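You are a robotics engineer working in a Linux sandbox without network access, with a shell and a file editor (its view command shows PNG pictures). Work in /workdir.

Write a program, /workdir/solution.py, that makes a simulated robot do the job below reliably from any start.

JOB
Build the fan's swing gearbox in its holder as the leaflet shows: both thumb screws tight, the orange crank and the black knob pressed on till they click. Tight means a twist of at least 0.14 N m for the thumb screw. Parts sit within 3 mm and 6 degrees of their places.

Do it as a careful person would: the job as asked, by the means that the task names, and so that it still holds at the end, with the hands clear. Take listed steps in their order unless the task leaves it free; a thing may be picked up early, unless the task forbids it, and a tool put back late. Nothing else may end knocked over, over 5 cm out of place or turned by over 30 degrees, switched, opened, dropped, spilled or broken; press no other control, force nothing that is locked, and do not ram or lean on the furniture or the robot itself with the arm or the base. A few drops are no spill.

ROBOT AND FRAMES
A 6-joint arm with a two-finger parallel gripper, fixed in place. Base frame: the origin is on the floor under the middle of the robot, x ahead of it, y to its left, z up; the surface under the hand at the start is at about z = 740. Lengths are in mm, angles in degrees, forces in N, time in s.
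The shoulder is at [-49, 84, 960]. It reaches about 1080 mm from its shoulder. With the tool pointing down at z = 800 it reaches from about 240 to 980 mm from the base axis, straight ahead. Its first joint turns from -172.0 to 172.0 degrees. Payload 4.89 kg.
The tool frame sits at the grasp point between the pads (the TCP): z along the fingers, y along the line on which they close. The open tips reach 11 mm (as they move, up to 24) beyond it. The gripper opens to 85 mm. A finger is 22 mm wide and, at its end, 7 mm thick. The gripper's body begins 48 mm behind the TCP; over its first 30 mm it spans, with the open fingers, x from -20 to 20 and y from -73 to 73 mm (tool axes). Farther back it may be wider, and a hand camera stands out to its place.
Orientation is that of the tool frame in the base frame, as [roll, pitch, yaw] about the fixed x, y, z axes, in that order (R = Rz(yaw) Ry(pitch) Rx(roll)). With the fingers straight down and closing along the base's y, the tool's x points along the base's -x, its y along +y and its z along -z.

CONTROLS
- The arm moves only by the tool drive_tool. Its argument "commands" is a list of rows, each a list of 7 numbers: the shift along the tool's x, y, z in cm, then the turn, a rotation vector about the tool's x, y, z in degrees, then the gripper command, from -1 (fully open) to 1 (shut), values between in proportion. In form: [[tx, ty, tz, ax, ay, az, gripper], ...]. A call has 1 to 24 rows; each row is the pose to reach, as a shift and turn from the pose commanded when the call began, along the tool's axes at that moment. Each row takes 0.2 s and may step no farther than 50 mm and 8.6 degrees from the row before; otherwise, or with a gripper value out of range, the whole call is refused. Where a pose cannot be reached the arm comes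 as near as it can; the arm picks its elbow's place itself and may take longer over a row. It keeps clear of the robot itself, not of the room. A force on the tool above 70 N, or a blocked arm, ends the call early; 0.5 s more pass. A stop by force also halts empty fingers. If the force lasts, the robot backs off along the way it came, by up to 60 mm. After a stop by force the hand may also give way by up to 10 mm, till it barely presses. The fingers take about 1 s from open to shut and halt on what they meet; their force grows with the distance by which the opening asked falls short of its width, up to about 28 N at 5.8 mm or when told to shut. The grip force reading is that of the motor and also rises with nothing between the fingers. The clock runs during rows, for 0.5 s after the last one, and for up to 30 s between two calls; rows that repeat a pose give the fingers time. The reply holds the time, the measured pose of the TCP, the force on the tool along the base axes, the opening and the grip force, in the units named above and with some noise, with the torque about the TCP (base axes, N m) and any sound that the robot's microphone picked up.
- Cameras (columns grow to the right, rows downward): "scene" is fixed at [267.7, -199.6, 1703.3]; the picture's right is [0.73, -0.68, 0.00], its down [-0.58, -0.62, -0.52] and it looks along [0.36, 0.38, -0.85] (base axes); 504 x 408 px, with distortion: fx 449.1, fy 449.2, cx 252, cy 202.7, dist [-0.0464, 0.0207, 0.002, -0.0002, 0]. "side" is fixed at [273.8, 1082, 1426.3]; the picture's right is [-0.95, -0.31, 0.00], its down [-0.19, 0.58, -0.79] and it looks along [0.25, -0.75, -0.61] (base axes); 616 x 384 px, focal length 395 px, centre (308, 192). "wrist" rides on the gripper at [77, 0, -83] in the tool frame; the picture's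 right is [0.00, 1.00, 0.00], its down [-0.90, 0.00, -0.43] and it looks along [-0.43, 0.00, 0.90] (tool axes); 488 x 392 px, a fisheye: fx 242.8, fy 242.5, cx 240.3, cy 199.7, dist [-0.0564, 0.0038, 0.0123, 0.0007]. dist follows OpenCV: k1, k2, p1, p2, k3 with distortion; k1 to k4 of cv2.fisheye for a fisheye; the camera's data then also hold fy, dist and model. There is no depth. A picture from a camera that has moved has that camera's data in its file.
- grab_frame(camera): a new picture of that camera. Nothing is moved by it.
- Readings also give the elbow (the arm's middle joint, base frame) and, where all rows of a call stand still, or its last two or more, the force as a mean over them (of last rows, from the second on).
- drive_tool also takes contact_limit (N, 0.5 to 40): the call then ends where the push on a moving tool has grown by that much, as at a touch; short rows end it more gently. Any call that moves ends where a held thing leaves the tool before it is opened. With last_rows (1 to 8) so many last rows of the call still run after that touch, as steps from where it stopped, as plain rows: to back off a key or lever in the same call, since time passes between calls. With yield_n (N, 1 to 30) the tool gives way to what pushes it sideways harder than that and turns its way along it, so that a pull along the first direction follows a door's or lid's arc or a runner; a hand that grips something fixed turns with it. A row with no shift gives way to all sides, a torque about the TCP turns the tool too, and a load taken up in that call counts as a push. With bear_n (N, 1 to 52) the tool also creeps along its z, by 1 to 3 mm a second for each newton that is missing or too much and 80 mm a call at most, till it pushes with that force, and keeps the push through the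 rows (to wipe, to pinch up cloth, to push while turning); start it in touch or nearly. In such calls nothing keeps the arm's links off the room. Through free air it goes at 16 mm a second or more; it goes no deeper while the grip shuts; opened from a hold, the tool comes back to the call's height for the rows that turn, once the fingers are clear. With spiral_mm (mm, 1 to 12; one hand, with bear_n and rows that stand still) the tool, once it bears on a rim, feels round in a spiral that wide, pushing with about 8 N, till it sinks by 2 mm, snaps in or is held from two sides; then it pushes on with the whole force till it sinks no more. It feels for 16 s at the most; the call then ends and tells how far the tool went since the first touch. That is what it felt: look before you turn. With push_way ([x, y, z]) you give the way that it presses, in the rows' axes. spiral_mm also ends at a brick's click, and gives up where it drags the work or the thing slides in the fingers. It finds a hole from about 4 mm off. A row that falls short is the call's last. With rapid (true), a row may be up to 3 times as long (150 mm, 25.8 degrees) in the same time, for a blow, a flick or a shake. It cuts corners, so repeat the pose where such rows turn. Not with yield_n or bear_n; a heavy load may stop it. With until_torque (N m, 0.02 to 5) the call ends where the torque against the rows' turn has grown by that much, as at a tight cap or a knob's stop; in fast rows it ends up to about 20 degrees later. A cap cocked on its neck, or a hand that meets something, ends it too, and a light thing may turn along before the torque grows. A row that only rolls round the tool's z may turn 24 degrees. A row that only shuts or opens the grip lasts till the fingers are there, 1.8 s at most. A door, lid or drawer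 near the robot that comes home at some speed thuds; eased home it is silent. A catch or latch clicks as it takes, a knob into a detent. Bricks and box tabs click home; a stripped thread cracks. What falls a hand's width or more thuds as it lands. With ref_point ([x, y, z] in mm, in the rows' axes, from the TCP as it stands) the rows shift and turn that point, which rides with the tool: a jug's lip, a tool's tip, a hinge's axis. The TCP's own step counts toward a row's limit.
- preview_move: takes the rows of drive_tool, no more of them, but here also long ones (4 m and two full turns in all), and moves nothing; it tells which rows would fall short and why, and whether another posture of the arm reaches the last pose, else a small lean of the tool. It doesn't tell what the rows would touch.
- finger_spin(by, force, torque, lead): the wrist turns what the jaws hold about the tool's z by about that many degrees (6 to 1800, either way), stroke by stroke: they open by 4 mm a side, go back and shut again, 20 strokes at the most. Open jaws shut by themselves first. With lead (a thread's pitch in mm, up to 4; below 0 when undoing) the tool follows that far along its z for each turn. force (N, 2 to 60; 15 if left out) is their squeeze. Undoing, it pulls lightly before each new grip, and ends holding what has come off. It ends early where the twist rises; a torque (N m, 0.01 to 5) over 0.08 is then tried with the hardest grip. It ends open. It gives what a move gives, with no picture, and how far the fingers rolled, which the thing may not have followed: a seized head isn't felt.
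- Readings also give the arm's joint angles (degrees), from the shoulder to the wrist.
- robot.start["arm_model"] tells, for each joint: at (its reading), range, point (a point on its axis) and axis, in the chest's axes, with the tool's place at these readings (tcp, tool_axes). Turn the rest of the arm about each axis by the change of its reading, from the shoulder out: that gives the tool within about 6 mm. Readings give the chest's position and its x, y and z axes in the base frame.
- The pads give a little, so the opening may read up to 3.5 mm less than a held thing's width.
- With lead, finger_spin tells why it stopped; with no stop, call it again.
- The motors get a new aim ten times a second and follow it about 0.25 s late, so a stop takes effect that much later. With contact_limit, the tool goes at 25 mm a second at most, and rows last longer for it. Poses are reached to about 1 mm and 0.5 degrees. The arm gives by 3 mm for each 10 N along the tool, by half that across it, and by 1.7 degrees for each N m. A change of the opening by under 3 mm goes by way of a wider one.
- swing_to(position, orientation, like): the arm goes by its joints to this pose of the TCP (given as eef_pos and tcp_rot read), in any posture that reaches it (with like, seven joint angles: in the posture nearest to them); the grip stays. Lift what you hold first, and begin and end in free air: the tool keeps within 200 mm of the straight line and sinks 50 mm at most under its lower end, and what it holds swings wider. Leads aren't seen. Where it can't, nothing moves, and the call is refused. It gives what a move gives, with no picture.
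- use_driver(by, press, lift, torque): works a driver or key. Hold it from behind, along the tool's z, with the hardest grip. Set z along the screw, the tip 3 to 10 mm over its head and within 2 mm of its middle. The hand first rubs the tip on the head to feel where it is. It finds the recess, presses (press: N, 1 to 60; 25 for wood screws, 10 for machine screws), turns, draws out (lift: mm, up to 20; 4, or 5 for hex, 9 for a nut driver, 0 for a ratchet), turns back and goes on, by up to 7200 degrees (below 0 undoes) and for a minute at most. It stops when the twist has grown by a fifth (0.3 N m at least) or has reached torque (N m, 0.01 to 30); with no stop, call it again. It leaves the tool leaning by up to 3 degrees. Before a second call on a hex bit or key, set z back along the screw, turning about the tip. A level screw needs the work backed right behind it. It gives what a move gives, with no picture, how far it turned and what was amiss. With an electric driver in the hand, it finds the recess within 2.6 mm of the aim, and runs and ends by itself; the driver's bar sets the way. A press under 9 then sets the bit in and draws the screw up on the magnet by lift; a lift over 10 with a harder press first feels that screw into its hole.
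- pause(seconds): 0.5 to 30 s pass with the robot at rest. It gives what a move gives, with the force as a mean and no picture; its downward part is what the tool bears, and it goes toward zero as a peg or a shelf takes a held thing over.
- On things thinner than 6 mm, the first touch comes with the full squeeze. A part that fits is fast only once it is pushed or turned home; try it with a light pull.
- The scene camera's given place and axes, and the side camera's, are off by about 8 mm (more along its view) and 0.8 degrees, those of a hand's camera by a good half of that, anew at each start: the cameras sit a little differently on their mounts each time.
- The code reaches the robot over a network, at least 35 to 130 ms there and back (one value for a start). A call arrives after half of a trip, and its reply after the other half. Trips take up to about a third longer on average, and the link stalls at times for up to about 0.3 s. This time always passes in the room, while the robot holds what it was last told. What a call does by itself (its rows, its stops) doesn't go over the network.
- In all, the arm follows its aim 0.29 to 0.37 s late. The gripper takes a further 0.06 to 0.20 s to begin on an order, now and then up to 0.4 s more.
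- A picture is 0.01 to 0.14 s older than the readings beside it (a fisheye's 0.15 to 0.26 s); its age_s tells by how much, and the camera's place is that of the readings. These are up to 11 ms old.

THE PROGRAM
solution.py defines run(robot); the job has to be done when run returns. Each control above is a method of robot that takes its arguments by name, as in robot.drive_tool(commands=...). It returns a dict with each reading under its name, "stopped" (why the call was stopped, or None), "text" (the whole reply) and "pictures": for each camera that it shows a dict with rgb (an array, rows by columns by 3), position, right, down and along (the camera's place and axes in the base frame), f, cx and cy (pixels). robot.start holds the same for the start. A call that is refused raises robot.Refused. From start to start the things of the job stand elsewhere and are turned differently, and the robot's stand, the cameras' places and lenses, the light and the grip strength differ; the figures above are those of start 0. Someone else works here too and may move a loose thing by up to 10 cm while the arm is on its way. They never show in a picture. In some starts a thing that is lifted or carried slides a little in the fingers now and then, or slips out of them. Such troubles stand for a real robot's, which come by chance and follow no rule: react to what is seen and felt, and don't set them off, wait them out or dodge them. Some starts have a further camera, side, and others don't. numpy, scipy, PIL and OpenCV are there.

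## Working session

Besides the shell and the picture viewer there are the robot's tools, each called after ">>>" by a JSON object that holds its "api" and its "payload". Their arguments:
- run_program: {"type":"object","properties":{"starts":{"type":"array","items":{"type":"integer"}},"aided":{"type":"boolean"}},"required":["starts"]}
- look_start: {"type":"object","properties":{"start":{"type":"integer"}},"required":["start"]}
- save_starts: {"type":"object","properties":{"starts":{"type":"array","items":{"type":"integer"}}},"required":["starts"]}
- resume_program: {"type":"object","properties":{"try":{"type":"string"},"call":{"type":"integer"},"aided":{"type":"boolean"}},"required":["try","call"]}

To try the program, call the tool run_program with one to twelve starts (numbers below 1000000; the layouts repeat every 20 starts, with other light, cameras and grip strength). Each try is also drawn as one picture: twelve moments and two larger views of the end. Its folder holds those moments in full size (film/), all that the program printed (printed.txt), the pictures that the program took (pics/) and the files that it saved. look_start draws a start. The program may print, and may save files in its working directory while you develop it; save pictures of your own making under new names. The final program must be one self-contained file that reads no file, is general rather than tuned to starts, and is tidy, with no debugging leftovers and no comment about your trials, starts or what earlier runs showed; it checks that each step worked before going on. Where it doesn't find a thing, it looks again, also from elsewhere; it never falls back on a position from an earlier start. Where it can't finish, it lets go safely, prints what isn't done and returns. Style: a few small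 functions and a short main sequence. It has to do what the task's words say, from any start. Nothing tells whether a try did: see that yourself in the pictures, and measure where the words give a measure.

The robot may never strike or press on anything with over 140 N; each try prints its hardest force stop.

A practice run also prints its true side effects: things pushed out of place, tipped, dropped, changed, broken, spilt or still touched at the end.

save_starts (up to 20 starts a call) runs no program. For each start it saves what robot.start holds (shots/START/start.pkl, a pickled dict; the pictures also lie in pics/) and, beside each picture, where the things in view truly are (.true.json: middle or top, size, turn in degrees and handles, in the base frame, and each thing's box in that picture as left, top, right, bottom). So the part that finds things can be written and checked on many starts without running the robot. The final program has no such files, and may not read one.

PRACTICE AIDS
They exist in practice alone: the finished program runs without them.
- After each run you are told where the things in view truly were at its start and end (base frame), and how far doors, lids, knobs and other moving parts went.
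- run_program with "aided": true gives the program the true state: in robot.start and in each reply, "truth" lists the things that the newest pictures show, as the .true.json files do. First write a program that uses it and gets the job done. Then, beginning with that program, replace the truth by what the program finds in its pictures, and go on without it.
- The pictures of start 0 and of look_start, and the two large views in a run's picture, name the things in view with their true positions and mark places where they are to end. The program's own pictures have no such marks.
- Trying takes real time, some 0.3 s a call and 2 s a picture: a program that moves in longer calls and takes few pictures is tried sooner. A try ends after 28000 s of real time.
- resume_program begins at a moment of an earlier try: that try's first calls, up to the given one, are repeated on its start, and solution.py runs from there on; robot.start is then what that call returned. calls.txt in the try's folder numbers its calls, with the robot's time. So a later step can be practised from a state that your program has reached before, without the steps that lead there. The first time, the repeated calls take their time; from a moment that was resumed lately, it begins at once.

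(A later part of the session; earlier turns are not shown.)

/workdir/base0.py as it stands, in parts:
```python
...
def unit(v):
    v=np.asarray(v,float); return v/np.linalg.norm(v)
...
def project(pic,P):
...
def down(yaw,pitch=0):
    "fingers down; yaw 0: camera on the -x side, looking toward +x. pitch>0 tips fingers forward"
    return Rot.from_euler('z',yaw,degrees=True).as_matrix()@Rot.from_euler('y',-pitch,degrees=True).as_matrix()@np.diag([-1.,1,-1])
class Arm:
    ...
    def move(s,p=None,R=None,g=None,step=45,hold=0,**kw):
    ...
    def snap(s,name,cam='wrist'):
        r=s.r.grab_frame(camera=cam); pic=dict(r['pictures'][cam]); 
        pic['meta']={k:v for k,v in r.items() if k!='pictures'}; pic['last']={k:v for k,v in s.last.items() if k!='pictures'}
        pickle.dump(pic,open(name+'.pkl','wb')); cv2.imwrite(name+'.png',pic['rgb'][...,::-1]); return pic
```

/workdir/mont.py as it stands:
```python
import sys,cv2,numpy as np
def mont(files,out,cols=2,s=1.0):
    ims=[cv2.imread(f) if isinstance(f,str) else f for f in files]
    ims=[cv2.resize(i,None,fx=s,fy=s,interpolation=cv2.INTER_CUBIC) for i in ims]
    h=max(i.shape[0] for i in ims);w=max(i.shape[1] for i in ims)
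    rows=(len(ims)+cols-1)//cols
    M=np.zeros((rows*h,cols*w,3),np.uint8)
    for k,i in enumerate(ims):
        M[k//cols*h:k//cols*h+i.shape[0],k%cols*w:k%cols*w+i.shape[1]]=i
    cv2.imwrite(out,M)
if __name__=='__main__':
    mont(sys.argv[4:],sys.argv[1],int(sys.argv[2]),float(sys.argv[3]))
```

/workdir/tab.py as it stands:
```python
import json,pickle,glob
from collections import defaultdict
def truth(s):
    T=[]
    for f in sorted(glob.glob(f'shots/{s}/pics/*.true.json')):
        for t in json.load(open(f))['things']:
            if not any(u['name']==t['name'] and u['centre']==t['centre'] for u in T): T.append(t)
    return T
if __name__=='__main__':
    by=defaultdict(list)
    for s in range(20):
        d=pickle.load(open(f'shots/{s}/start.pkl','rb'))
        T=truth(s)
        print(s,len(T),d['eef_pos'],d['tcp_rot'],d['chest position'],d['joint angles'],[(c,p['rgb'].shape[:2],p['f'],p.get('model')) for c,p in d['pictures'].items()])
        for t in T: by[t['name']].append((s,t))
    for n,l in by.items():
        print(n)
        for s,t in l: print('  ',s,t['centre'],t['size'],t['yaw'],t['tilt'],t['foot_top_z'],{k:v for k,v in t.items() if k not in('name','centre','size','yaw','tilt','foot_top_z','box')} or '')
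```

```bash
cd /workdir; ls runs runs/002_start0 runs/002_start0/pics; head -c 2500 runs/002_start0/printed.txt; cat runs/002_start0/calls.txt | head; python3 mont.py v/a.png 4 1 runs/002_start0/leaf{1,2,3,4,5,6,7,8,9,10,11,12}.png
```

```text
runs:
002_start0

runs/002_start0:
calls.txt
film
film.png
leaf1.pkl
leaf1.png
leaf10.pkl
leaf10.png
leaf11.pkl
leaf11.png
leaf12.pkl
leaf12.png
leaf2.pkl
leaf2.png
leaf3.pkl
leaf3.png
leaf4.pkl
leaf4.png
leaf5.pkl
leaf5.png
leaf6.pkl
leaf6.png
leaf7.pkl
leaf7.png
leaf8.pkl
leaf8.png
leaf9.pkl
leaf9.png
over.pkl
over.png
pics
printed.txt
solution.py

runs/002_start0/pics:
000_scene.json
000_scene.png
000_side.json
000_side.png
000_wrist.json
000_wrist.png
004_wrist.json
004_wrist.png
006_wrist.json
006_wrist.png
008_wrist.json
008_wrist.png
011_wrist.json
011_wrist.png
013_wrist.json
013_wrist.png
015_wrist.json
015_wrist.png
018_wrist.json
018_wrist.png
020_wrist.json
020_wrist.png
022_wrist.json
022_wrist.png
025_wrist.json
025_wrist.png
027_wrist.json
027_wrist.png
029_wrist.json
029_wrist.png
032_wrist.json
032_wrist.png
time_s: 26.8
eef_pos: [774.0, 209.6, 806.0]
tcp_rot: [180.0, 14.9, 179.8]
ft_force: [0.3, -0.7, 0.7]
mean force: [-0.19, -0.55, 0.31]
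ft_torque: [-0.01, -0.03, -0.03]
finger_gap: 85.2
grip_force: 0.0
joint angles: [6.6, 41.8, 0.0, 90.2, 146.9, 91.7, 6.5]
elbow: [341.2, 38.5, 1275.3]
joints allow a turn about the tool's z of: [160.0, -180.0]
chest position: [-0.1, -0.1, 960.1]
chest axes: [[1.0, 0.0, 0.0], [0.0, 1.0, 0.0], [0.0, 0.0, 1.0]]
{'stopped': None, 'text': 'taken', 'taken': '', 'truth': [{'name': 'gear case', 'centre': [441.0, 519.0, 759.0], 'size': [116.0, 62.0, 38.0], 'yaw': 129.0, 'tilt': 0, 'foot_top_z': [740.0, 778.0]}, {'name': 'brass bush', 'centre': [723.0, 156.0, 746.0], 'size': [12.0, 11.0, 12.0], 'yaw': -82.0, 'tilt': 0, 'foot_top_z': [740.0, 752.0]}, {'name': 'brass bush', 'centre': [361.0, 199.0, 746.0], 'size': [12.0, 11.0, 12.0], 'yaw': -68.0, 'tilt': 0, 'foot_top_z': [740.0, 752.0]}, {'name': 'worm saddle', 'centre': [611.0, 528.0, 750.0], 'size': [17.0, 8.0, 20.0], 'yaw': -69.0, 'tilt': 0, 'foot_top_z': [740.0, 760.0]}, {'name': 'worm saddle', 'centre': [587.0, 616.0, 750.0], 'size': [17.0, 8.0, 20.0], 'yaw': -35.0, 'tilt': 0, 'foot_top_z': [740.0, 760.0]}, {'name': 'large gear', 'centre': [498.0, 225.0, 767.0], 'size': [37.0, 37.0, 55.0], 'yaw': 86.0, 'tilt': 0, 'foot_top_z': [740.0, 795.0]}, {'name': 'clutch spindle', 'centre': [700.0, 30.0, 780.0], 'size': [14.0, 14.0, 62.0], 'yaw': -90.0, 'tilt': 0, 'foot_top_z': [749.0, 811.0]}, {'name': 'worm wheel', 'centre': [834.0, 76.0, 743.0], 'size': [29.0, 29.0, 7.0], 'yaw': 34.0, 'tilt': 0, 'foot_top_z': [740.0, 747.0]}, {'name': 'clutch collar', 'centre': [610.0, 377.0, 743.0], 'size': [18.0, 17.0, 7.0], 'yaw': -71.0, 'tilt': 0, 'foot_top_z': [740.0, 747.0]}, {'name': 'gear sleeve', 'centre': [772.0, -116.0, 747.0], 'size': [12.0, 11.0, 15.0], 'yaw': 51.0, 'tilt': 0, 'foot_top_z': [740.0, 755.0]}, {'name': 'worm shaft', 'centre':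 [660.0, 591.0, 756.0], 'size': [10.0, 74.0, 10.0], 'yaw': -90.0, 'tilt': 15, 'foot_top_z': [750.0, 762.0]}, {'name': 'gearbox cover', 'centre': [547.0, 687.0, 746.0], 'size': [116.0, 56.0, 12.0], 'yaw': -168.0, 'tilt': 0, 'foot_top_z': [740.0, 752.0]}, {'name': 'thumb screw', 'centre': [466.0, 47.0, 755.0], 'size': [22.0, 22.0, 31.0], 'yaw': 175.0, 'tilt': 0, 'foot_top_z': [740.0, 771.0]}, {'name': 'thumb screw', 'centre': [625.0, -7.0, 755.0], 'size': [22.0, 22.0, 31.0], 'yaw': -27.0, 'tilt': 0, 'foot_top_z': [740.0, 771.0]}, {'name': 'pull knob', 'centre':1 3.2 s drive_tool
2 5.8 s drive_tool
3 5.9 s grab_frame
4 8.6 s drive_tool
5 8.7 s grab_frame
6 10.4 s drive_tool
7 10.5 s grab_frame
8 12.3 s drive_tool
9 12.4 s grab_frame
10 14.0 s drive_tool
```

View /workdir/v/a.png

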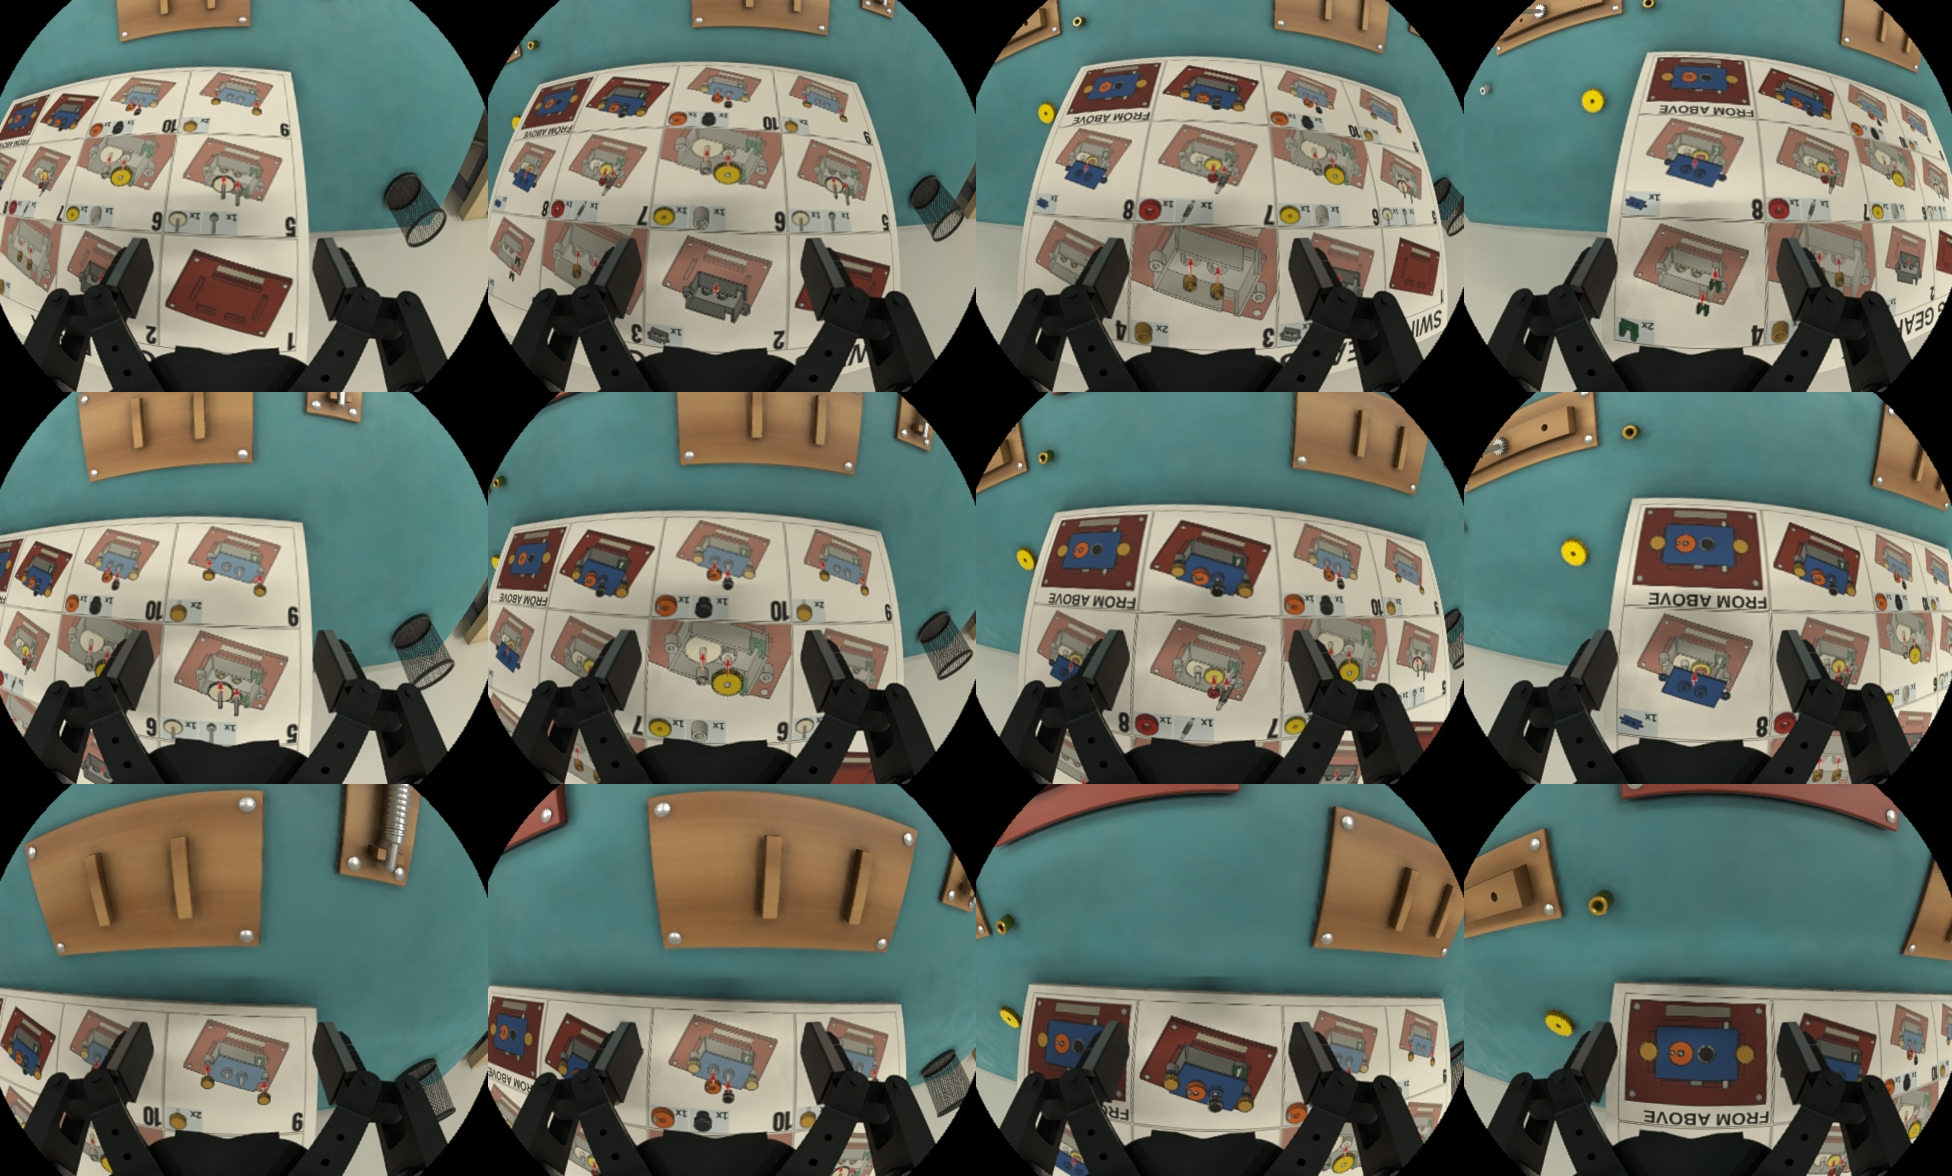

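```bash
cd /workdir; python3 -c "
from base0 import *
from mont import mont
up=unit([145,0,272]); ys=[510,410,310,210]; ims=[]
for i,sl in enumerate([225,138,50]):
  for j in range(4):
    pic=pickle.load(open(f'runs/002_start0/leaf{i*4+j+1}.pkl','rb'))
    c=np.array([800,ys[j],740])+up*(sl+3)
    a,b=np.meshgrid(np.arange(-55,55,.17),np.arange(-50,50,.17))
    P=c+a[...,None]*np.array([0,-1,0])-b[...,None]*up
    uv=project(pic,P).astype(np.float32)
    ims.append(cv2.remap(pic['rgb'][...,::-1].copy(),uv[...,0],uv[...,1],cv2.INTER_LANCZOS4))
mont(ims[:6],'v/a.png',3);mont(ims[6:],'v/b.png',3)
"
```

```text
(no output)
```

View /workdir/v/a.png

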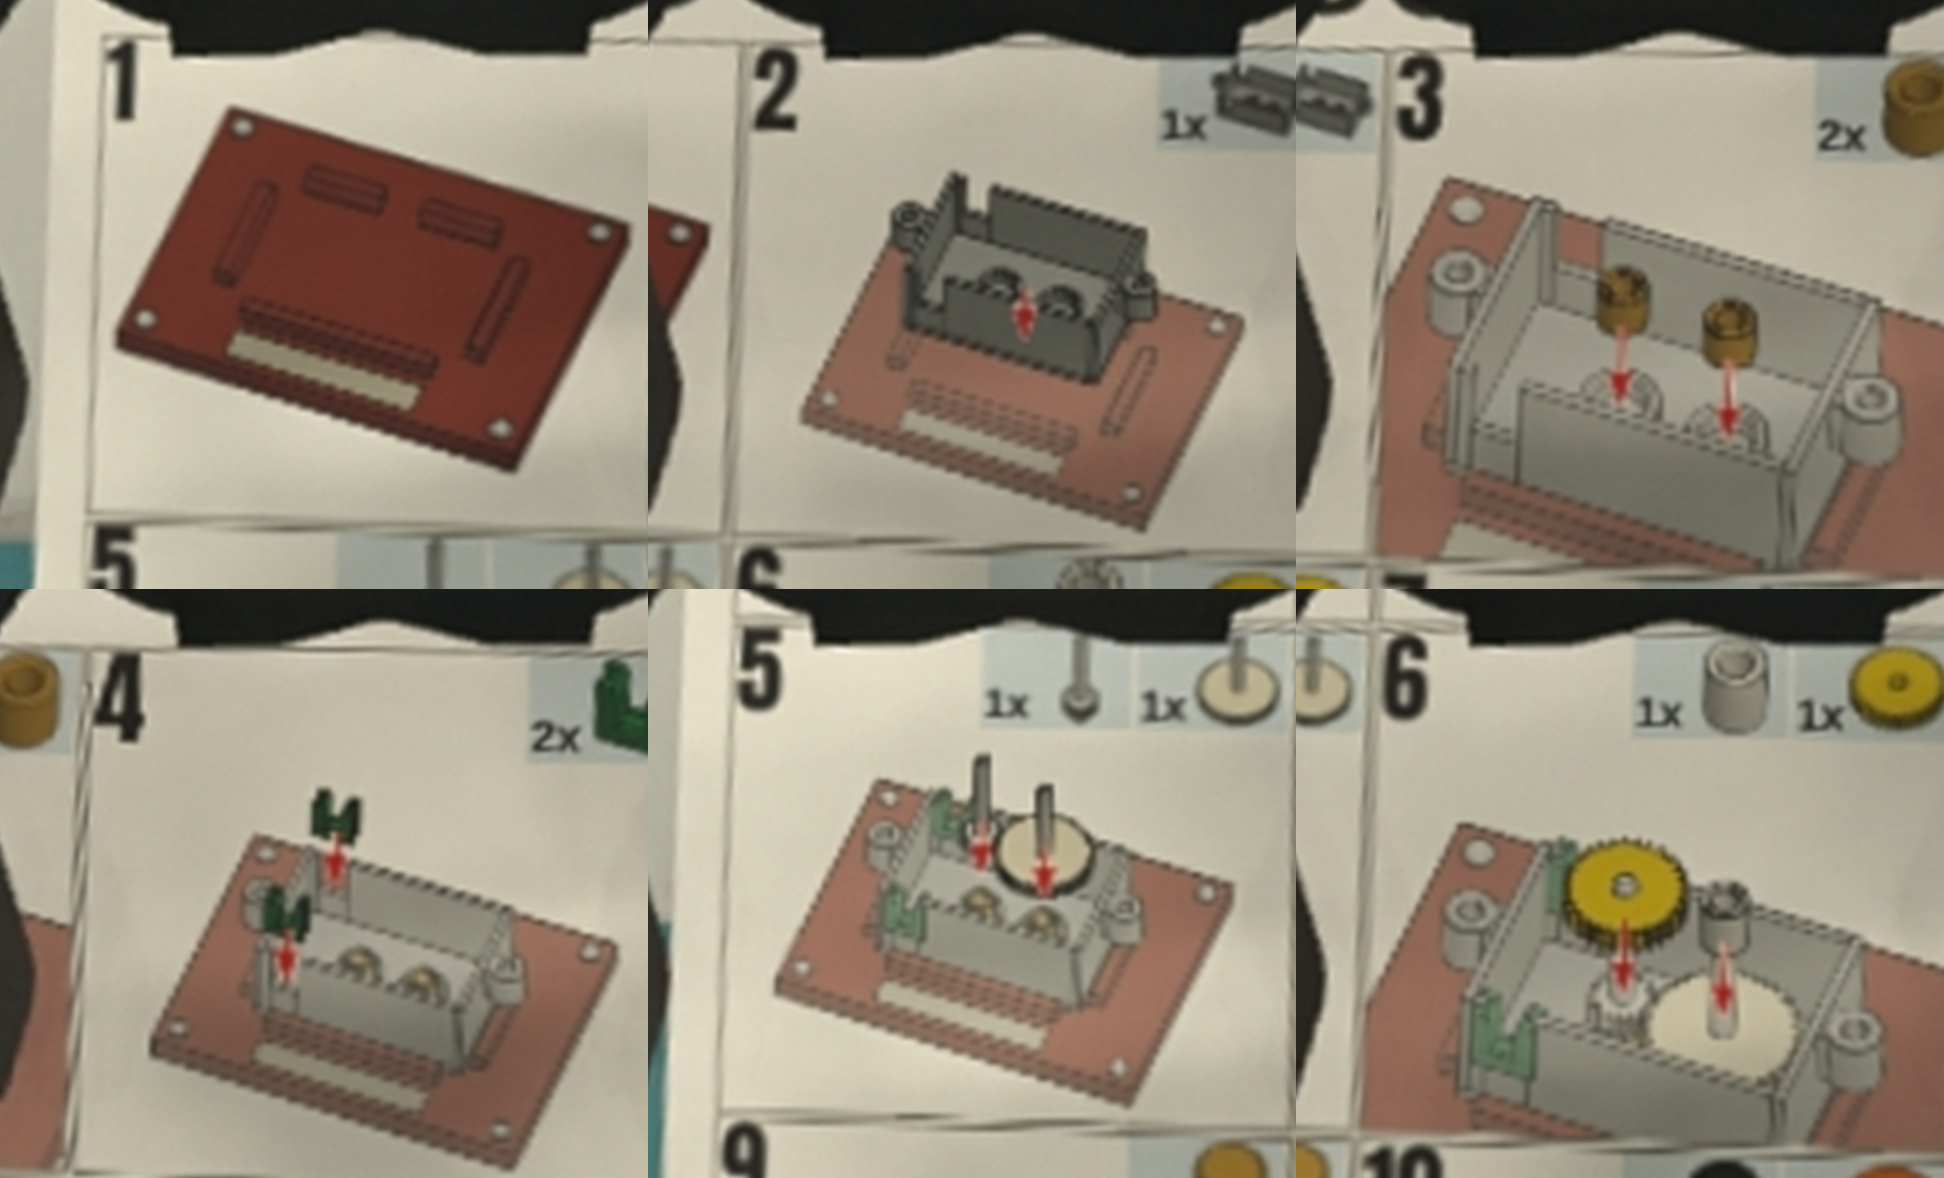

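View /workdir/v/b.png

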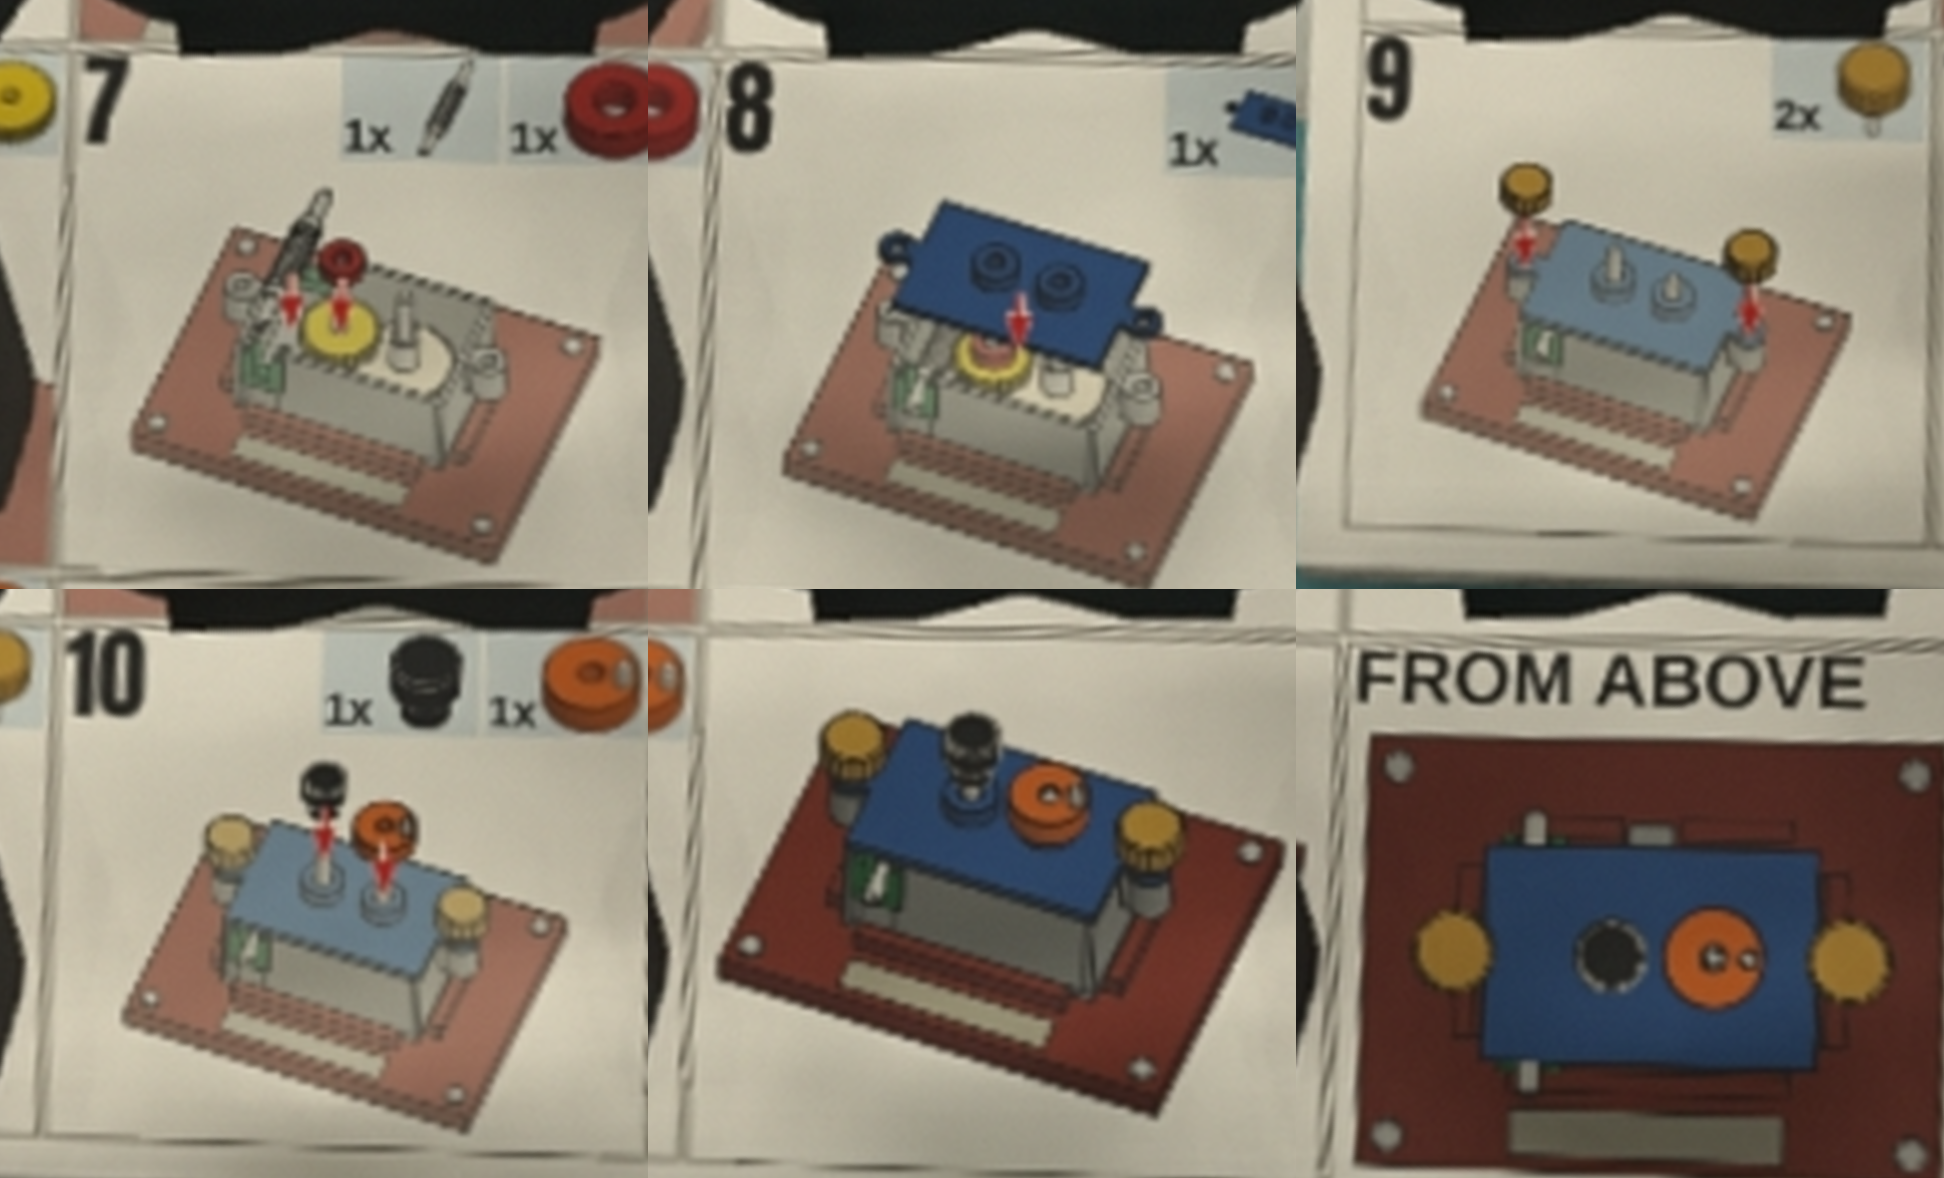

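```bash
cd /workdir; cat base0.py > solution.py; cat >> solution.py <<'E'
CAM=np.array([77,0,-83.])
def view(a,c,yaw,pitch,dist,ang,name):
    "camera at dist from c, seeing it at ang degrees from tool z"
    R=down(yaw,pitch)
    d=R@np.array([-np.sin(np.radians(ang)),0,np.cos(np.radians(ang))])
    p=np.array(c)-d*dist-R@CAM
    a.move([a.p[0],a.p[1],max(a.p[2],850)])
    while abs(yaw-a.yaw)>120:
        a.yaw+=np.sign(yaw-a.yaw)*100; a.move(R=down(a.yaw))
    a.yaw=yaw
    a.move([p[0],p[1],max(p[2],850)],R)
    a.move(p,R,hold=3)
    a.snap(name)
def run(robot):
    a=Arm(robot); a.yaw=0
    T={}
    for t in robot.start['truth']: T[t['name']]=t
    k=0
    for yaw,pitch,dist,ang in [(0,0,200,20),(-70,0,170,15),(-140,0,160,20),(-90,25,150,15),(0,25,130,15),(0,-20,200,25),(70,0,160,15),(140,0,160,20),(90,20,150,15),(0,0,130,10)]:
        view(a,[610,250,748],yaw,pitch,dist,ang,f'cal{k}'); k+=1
    c=T['gear case']['centre']
    for k,(yaw,pitch,dist,ang) in enumerate([(39,0,140,0),(39,30,130,20),(129,30,140,20),(-51,30,140,20),(-141,30,130,20),(-141,0,140,0),(-100,30,130,20)]):
        view(a,c,yaw,pitch,dist,ang,f'case{k}')
    for name,yaws in [('worm saddle',(55,-35)),('worm shaft',(0,90)),('gearbox cover',(12,102)),('clutch collar',(0,)),('pull knob',(0,)),('large gear',(0,)),('brass bush',(0,)),('swing crank',(0,-90)),('thumb screw',(0,)),('clutch spindle',(-20,)),('gear sleeve',(0,)),('worm wheel',(-60,))]:
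        c=np.array(T[name]['centre']); top=T[name]['foot_top_z'][1]; n=name.split()[1]
        view(a,[c[0],c[1],top],yaws[0],0,105,0,f'{n}_top')
        for k,y in enumerate(yaws):
            view(a,[c[0],c[1],top],y,35,85,10,f'{n}_side{k}')
    a.move([400,100,900],down(0))
    for g in (-.5,0,.3,.5,.7,.8,.9,1):
        r=a.move(g=g,hold=4); print(g,r['finger_gap'],r['grip_force']); a.snap(f'fing{g}')
E
```

```text
(no output)
```

>>> {"api": "run_program", "payload": {"starts": [0], "aided": true}}

```text
start 0: the program ran to its end; ended at 259 s after 199 calls; force stops 0; side effects: none; picture: runs/003_start0/film.png
truly, at the start (base frame, mm): gear case middle [441.0, 519.0, 759.0], turned 129.0 degrees; brass bush middle [723.0, 156.0, 746.0], turned -82.0 degrees; brass bush middle [361.0, 199.0, 746.0], turned -68.0 degrees; worm saddle middle [611.0, 528.0, 750.0], turned -69.0 degrees; worm saddle middle [587.0, 616.0, 750.0], turned -35.0 degrees; large gear middle [498.0, 225.0, 767.0], turned 86.0 degrees; clutch spindle middle [700.0, 30.0, 780.0], turned -90.0 degrees; worm wheel middle [834.0, 76.0, 743.0], turned 34.0 degrees; clutch collar middle [610.0, 377.0, 743.0], turned -71.0 degrees; gear sleeve middle [772.0, -116.0, 747.0], turned 51.0 degrees; worm shaft middle [660.0, 591.0, 756.0], turned -90.0 degrees; gearbox cover middle [547.0, 687.0, 746.0], turned -168.0 degrees; thumb screw middle [466.0, 47.0, 755.0], turned 175.0 degrees; thumb screw middle [625.0, -7.0, 755.0], turned -27.0 degrees; pull knob middle [470.0, 329.0, 751.0], turned -22.0 degrees; swing crank middle [492.0, 158.0, 749.0], turned 53.0 degrees
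truly, at the end (base frame, mm): gear case middle [441.0, 519.0, 759.0], turned 129.0 degrees; brass bush middle [723.0, 156.0, 746.0], turned -82.0 degrees; brass bush middle [361.0, 199.0, 746.0], turned -68.0 degrees; worm saddle middle [611.0, 528.0, 750.0], turned -69.0 degrees; worm saddle middle [587.0, 616.0, 750.0], turned -35.0 degrees; large gear middle [498.0, 225.0, 767.0], turned 86.0 degrees; clutch spindle middle [700.0, 30.0, 780.0], turned -90.0 degrees; worm wheel middle [834.0, 76.0, 743.0], turned 34.0 degrees; clutch collar middle [610.0, 377.0, 743.0], turned -71.0 degrees; gear sleeve middle [772.0, -116.0, 747.0], turned 51.0 degrees; worm shaft middle [660.0, 591.0, 756.0], turned -90.0 degrees; gearbox cover middle [547.0, 687.0, 746.0], turned -168.0 degrees; thumb screw middle [466.0, 47.0, 755.0], turned 175.0 degrees; thumb screw middle [625.0, -7.0, 755.0], turned -27.0 degrees; pull knob middle [470.0, 329.0, 751.0], turned -22.0 degrees; swing crank middle [492.0, 158.0, 749.0], turned 53.0 degrees
-0.5 64.2 0.0
0 42.5 0.1
0.3 30.4 0.0
0.5 21.4 0.1
0.7 13.2 0.1
0.8 8.9 0.0
0.9 4.3 0.1
1 0.1 22.6
```

```bash
cd /workdir; R=runs/003_start0; python3 mont.py v/a.png 4 1 $R/cal?.png $R/fing0.7.png $R/fing1.png;  python3 mont.py v/b.png 3 1.35 $R/case[0-5].png
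```

```text
(no output)
```

View /workdir/v/a.png

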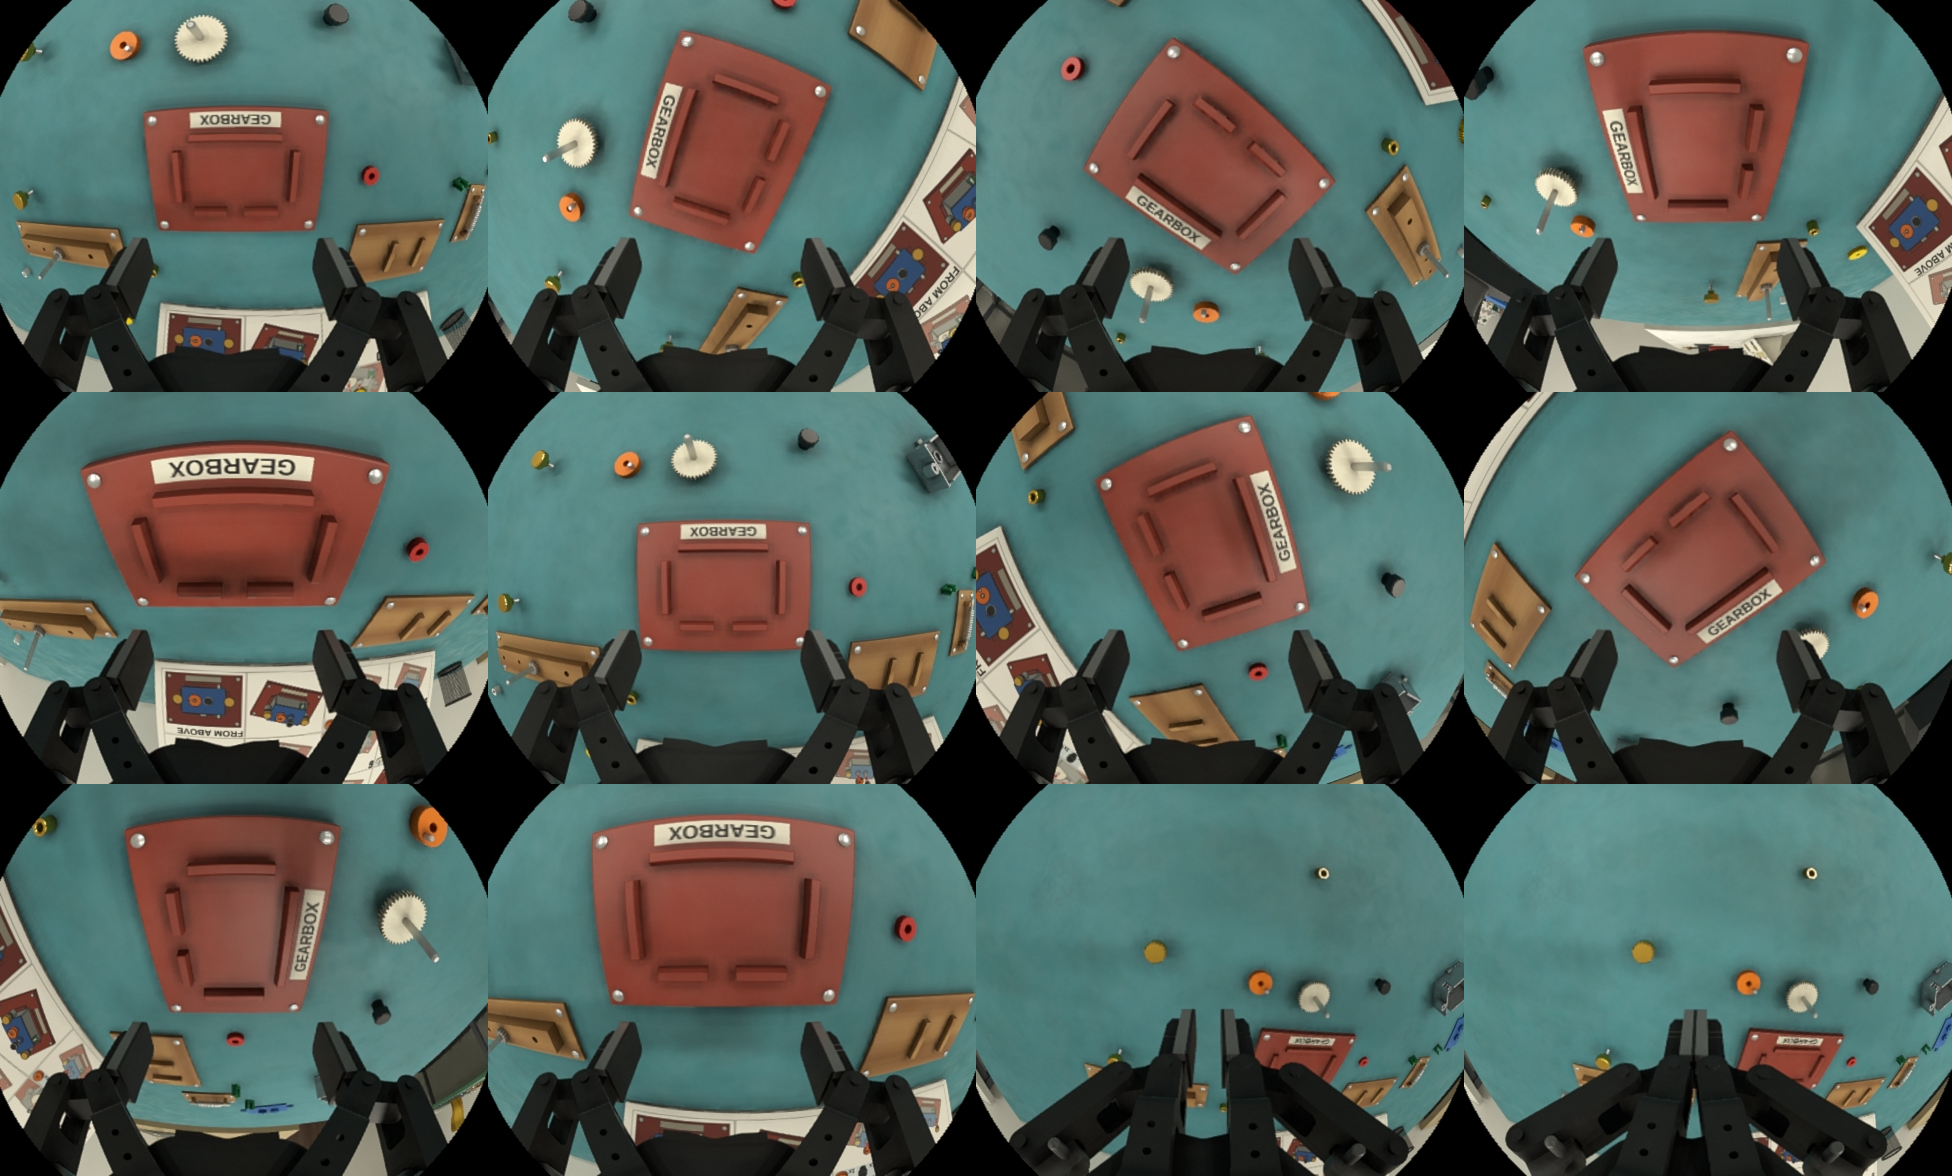

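View /workdir/v/b.png

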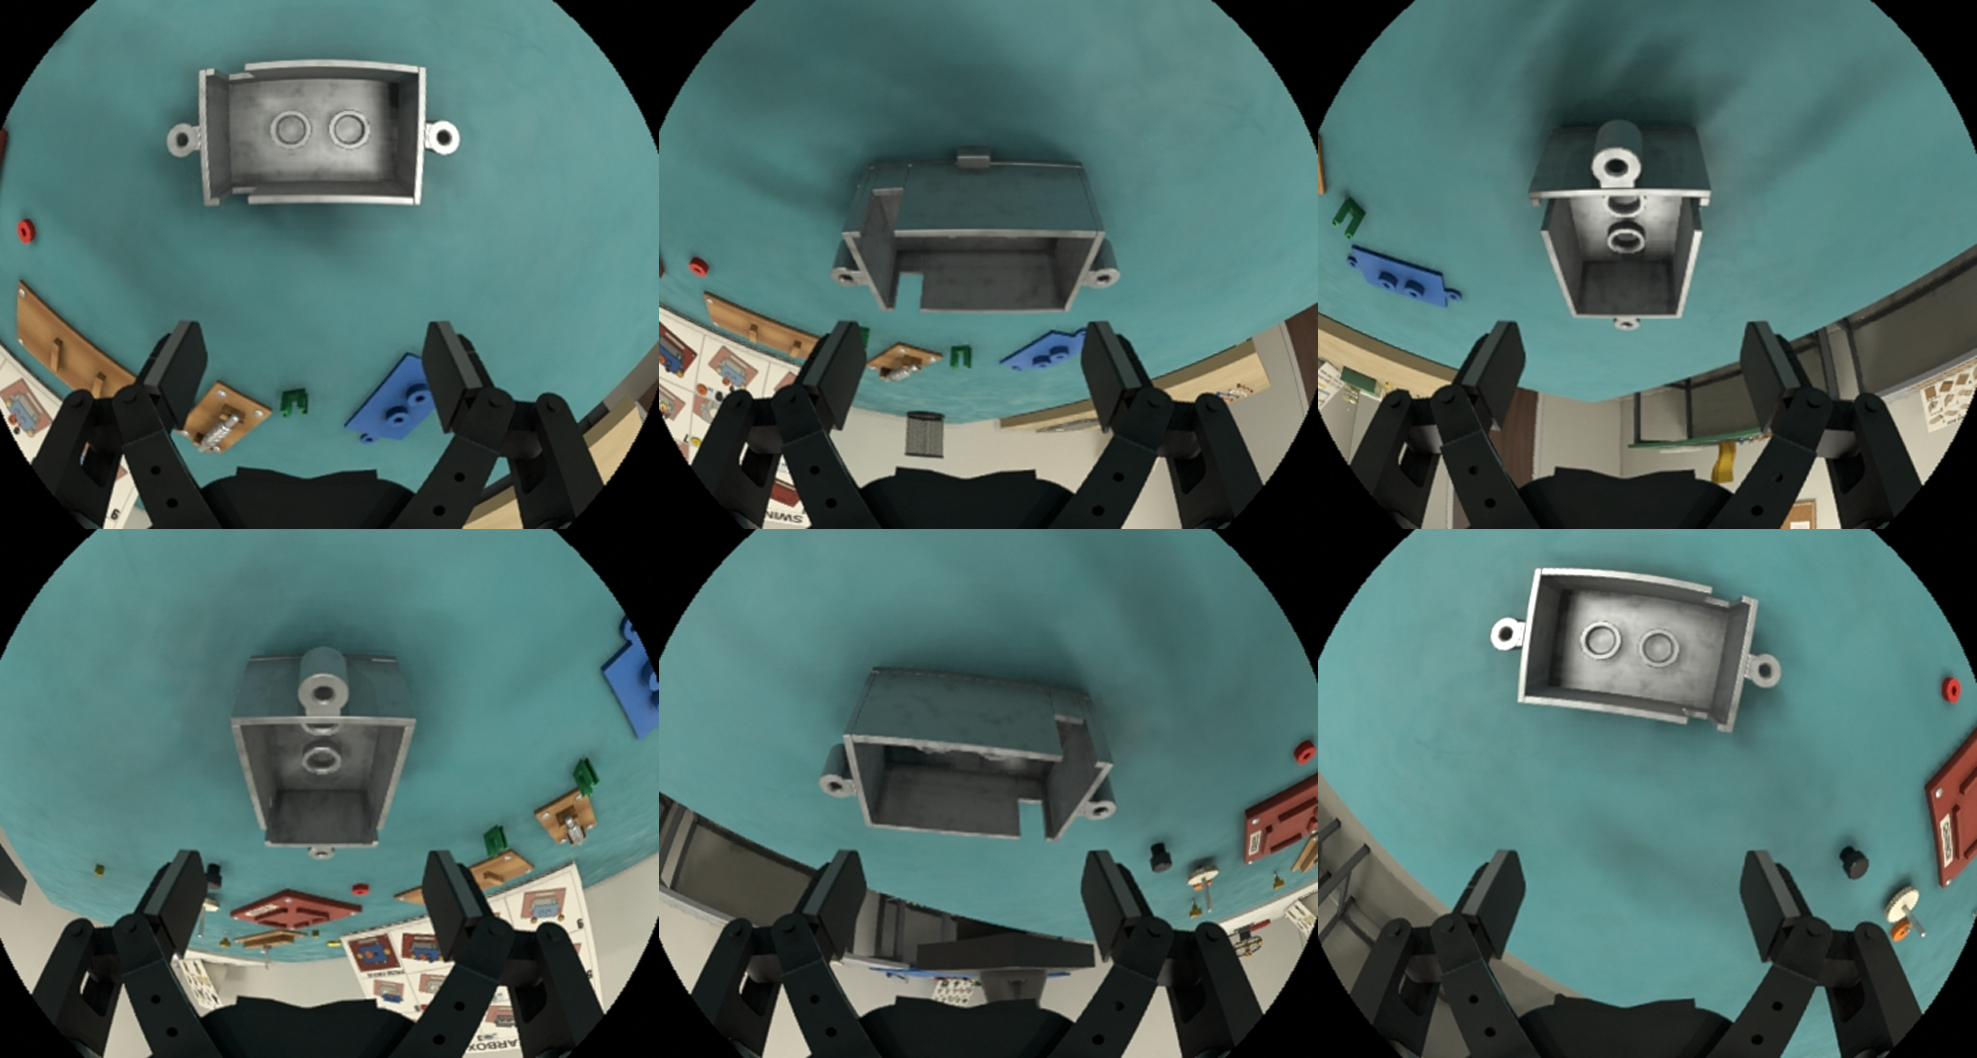

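```bash
cd /workdir; python3 -c "
from base0 import *
from mont import mont
import glob,json
from tab import truth
T={t['name'].split()[1]:t for t in truth(0)}
ims=[];big=[]
for n in ['saddle','collar','knob','bush','crank','screw','sleeve','wheel','gear','spindle','shaft','cover']:
  for f in sorted(glob.glob(f'runs/003_start0/{n}_*.pkl')):
    pic=pickle.load(open(f,'rb'))
    uv=project(pic,T[n]['centre'])
    if n in('gear','spindle','shaft','cover'):
        s={'cover':330,'shaft':230}.get(n,160)
        big.append(cv2.resize(cv2.getRectSubPix(pic['rgb'][...,::-1].copy(),(s,s),tuple(uv)),(490,490),interpolation=cv2.INTER_CUBIC)[::-1,::-1])
    else: ims.append(cv2.resize(cv2.getRectSubPix(pic['rgb'][...,::-1].copy(),(100,100),tuple(uv)),(325,325),interpolation=cv2.INTER_CUBIC)[::-1,::-1])
mont(ims,'v/a.png',6);mont(big,'v/b.png',4)
"
```

```text
(no output)
```

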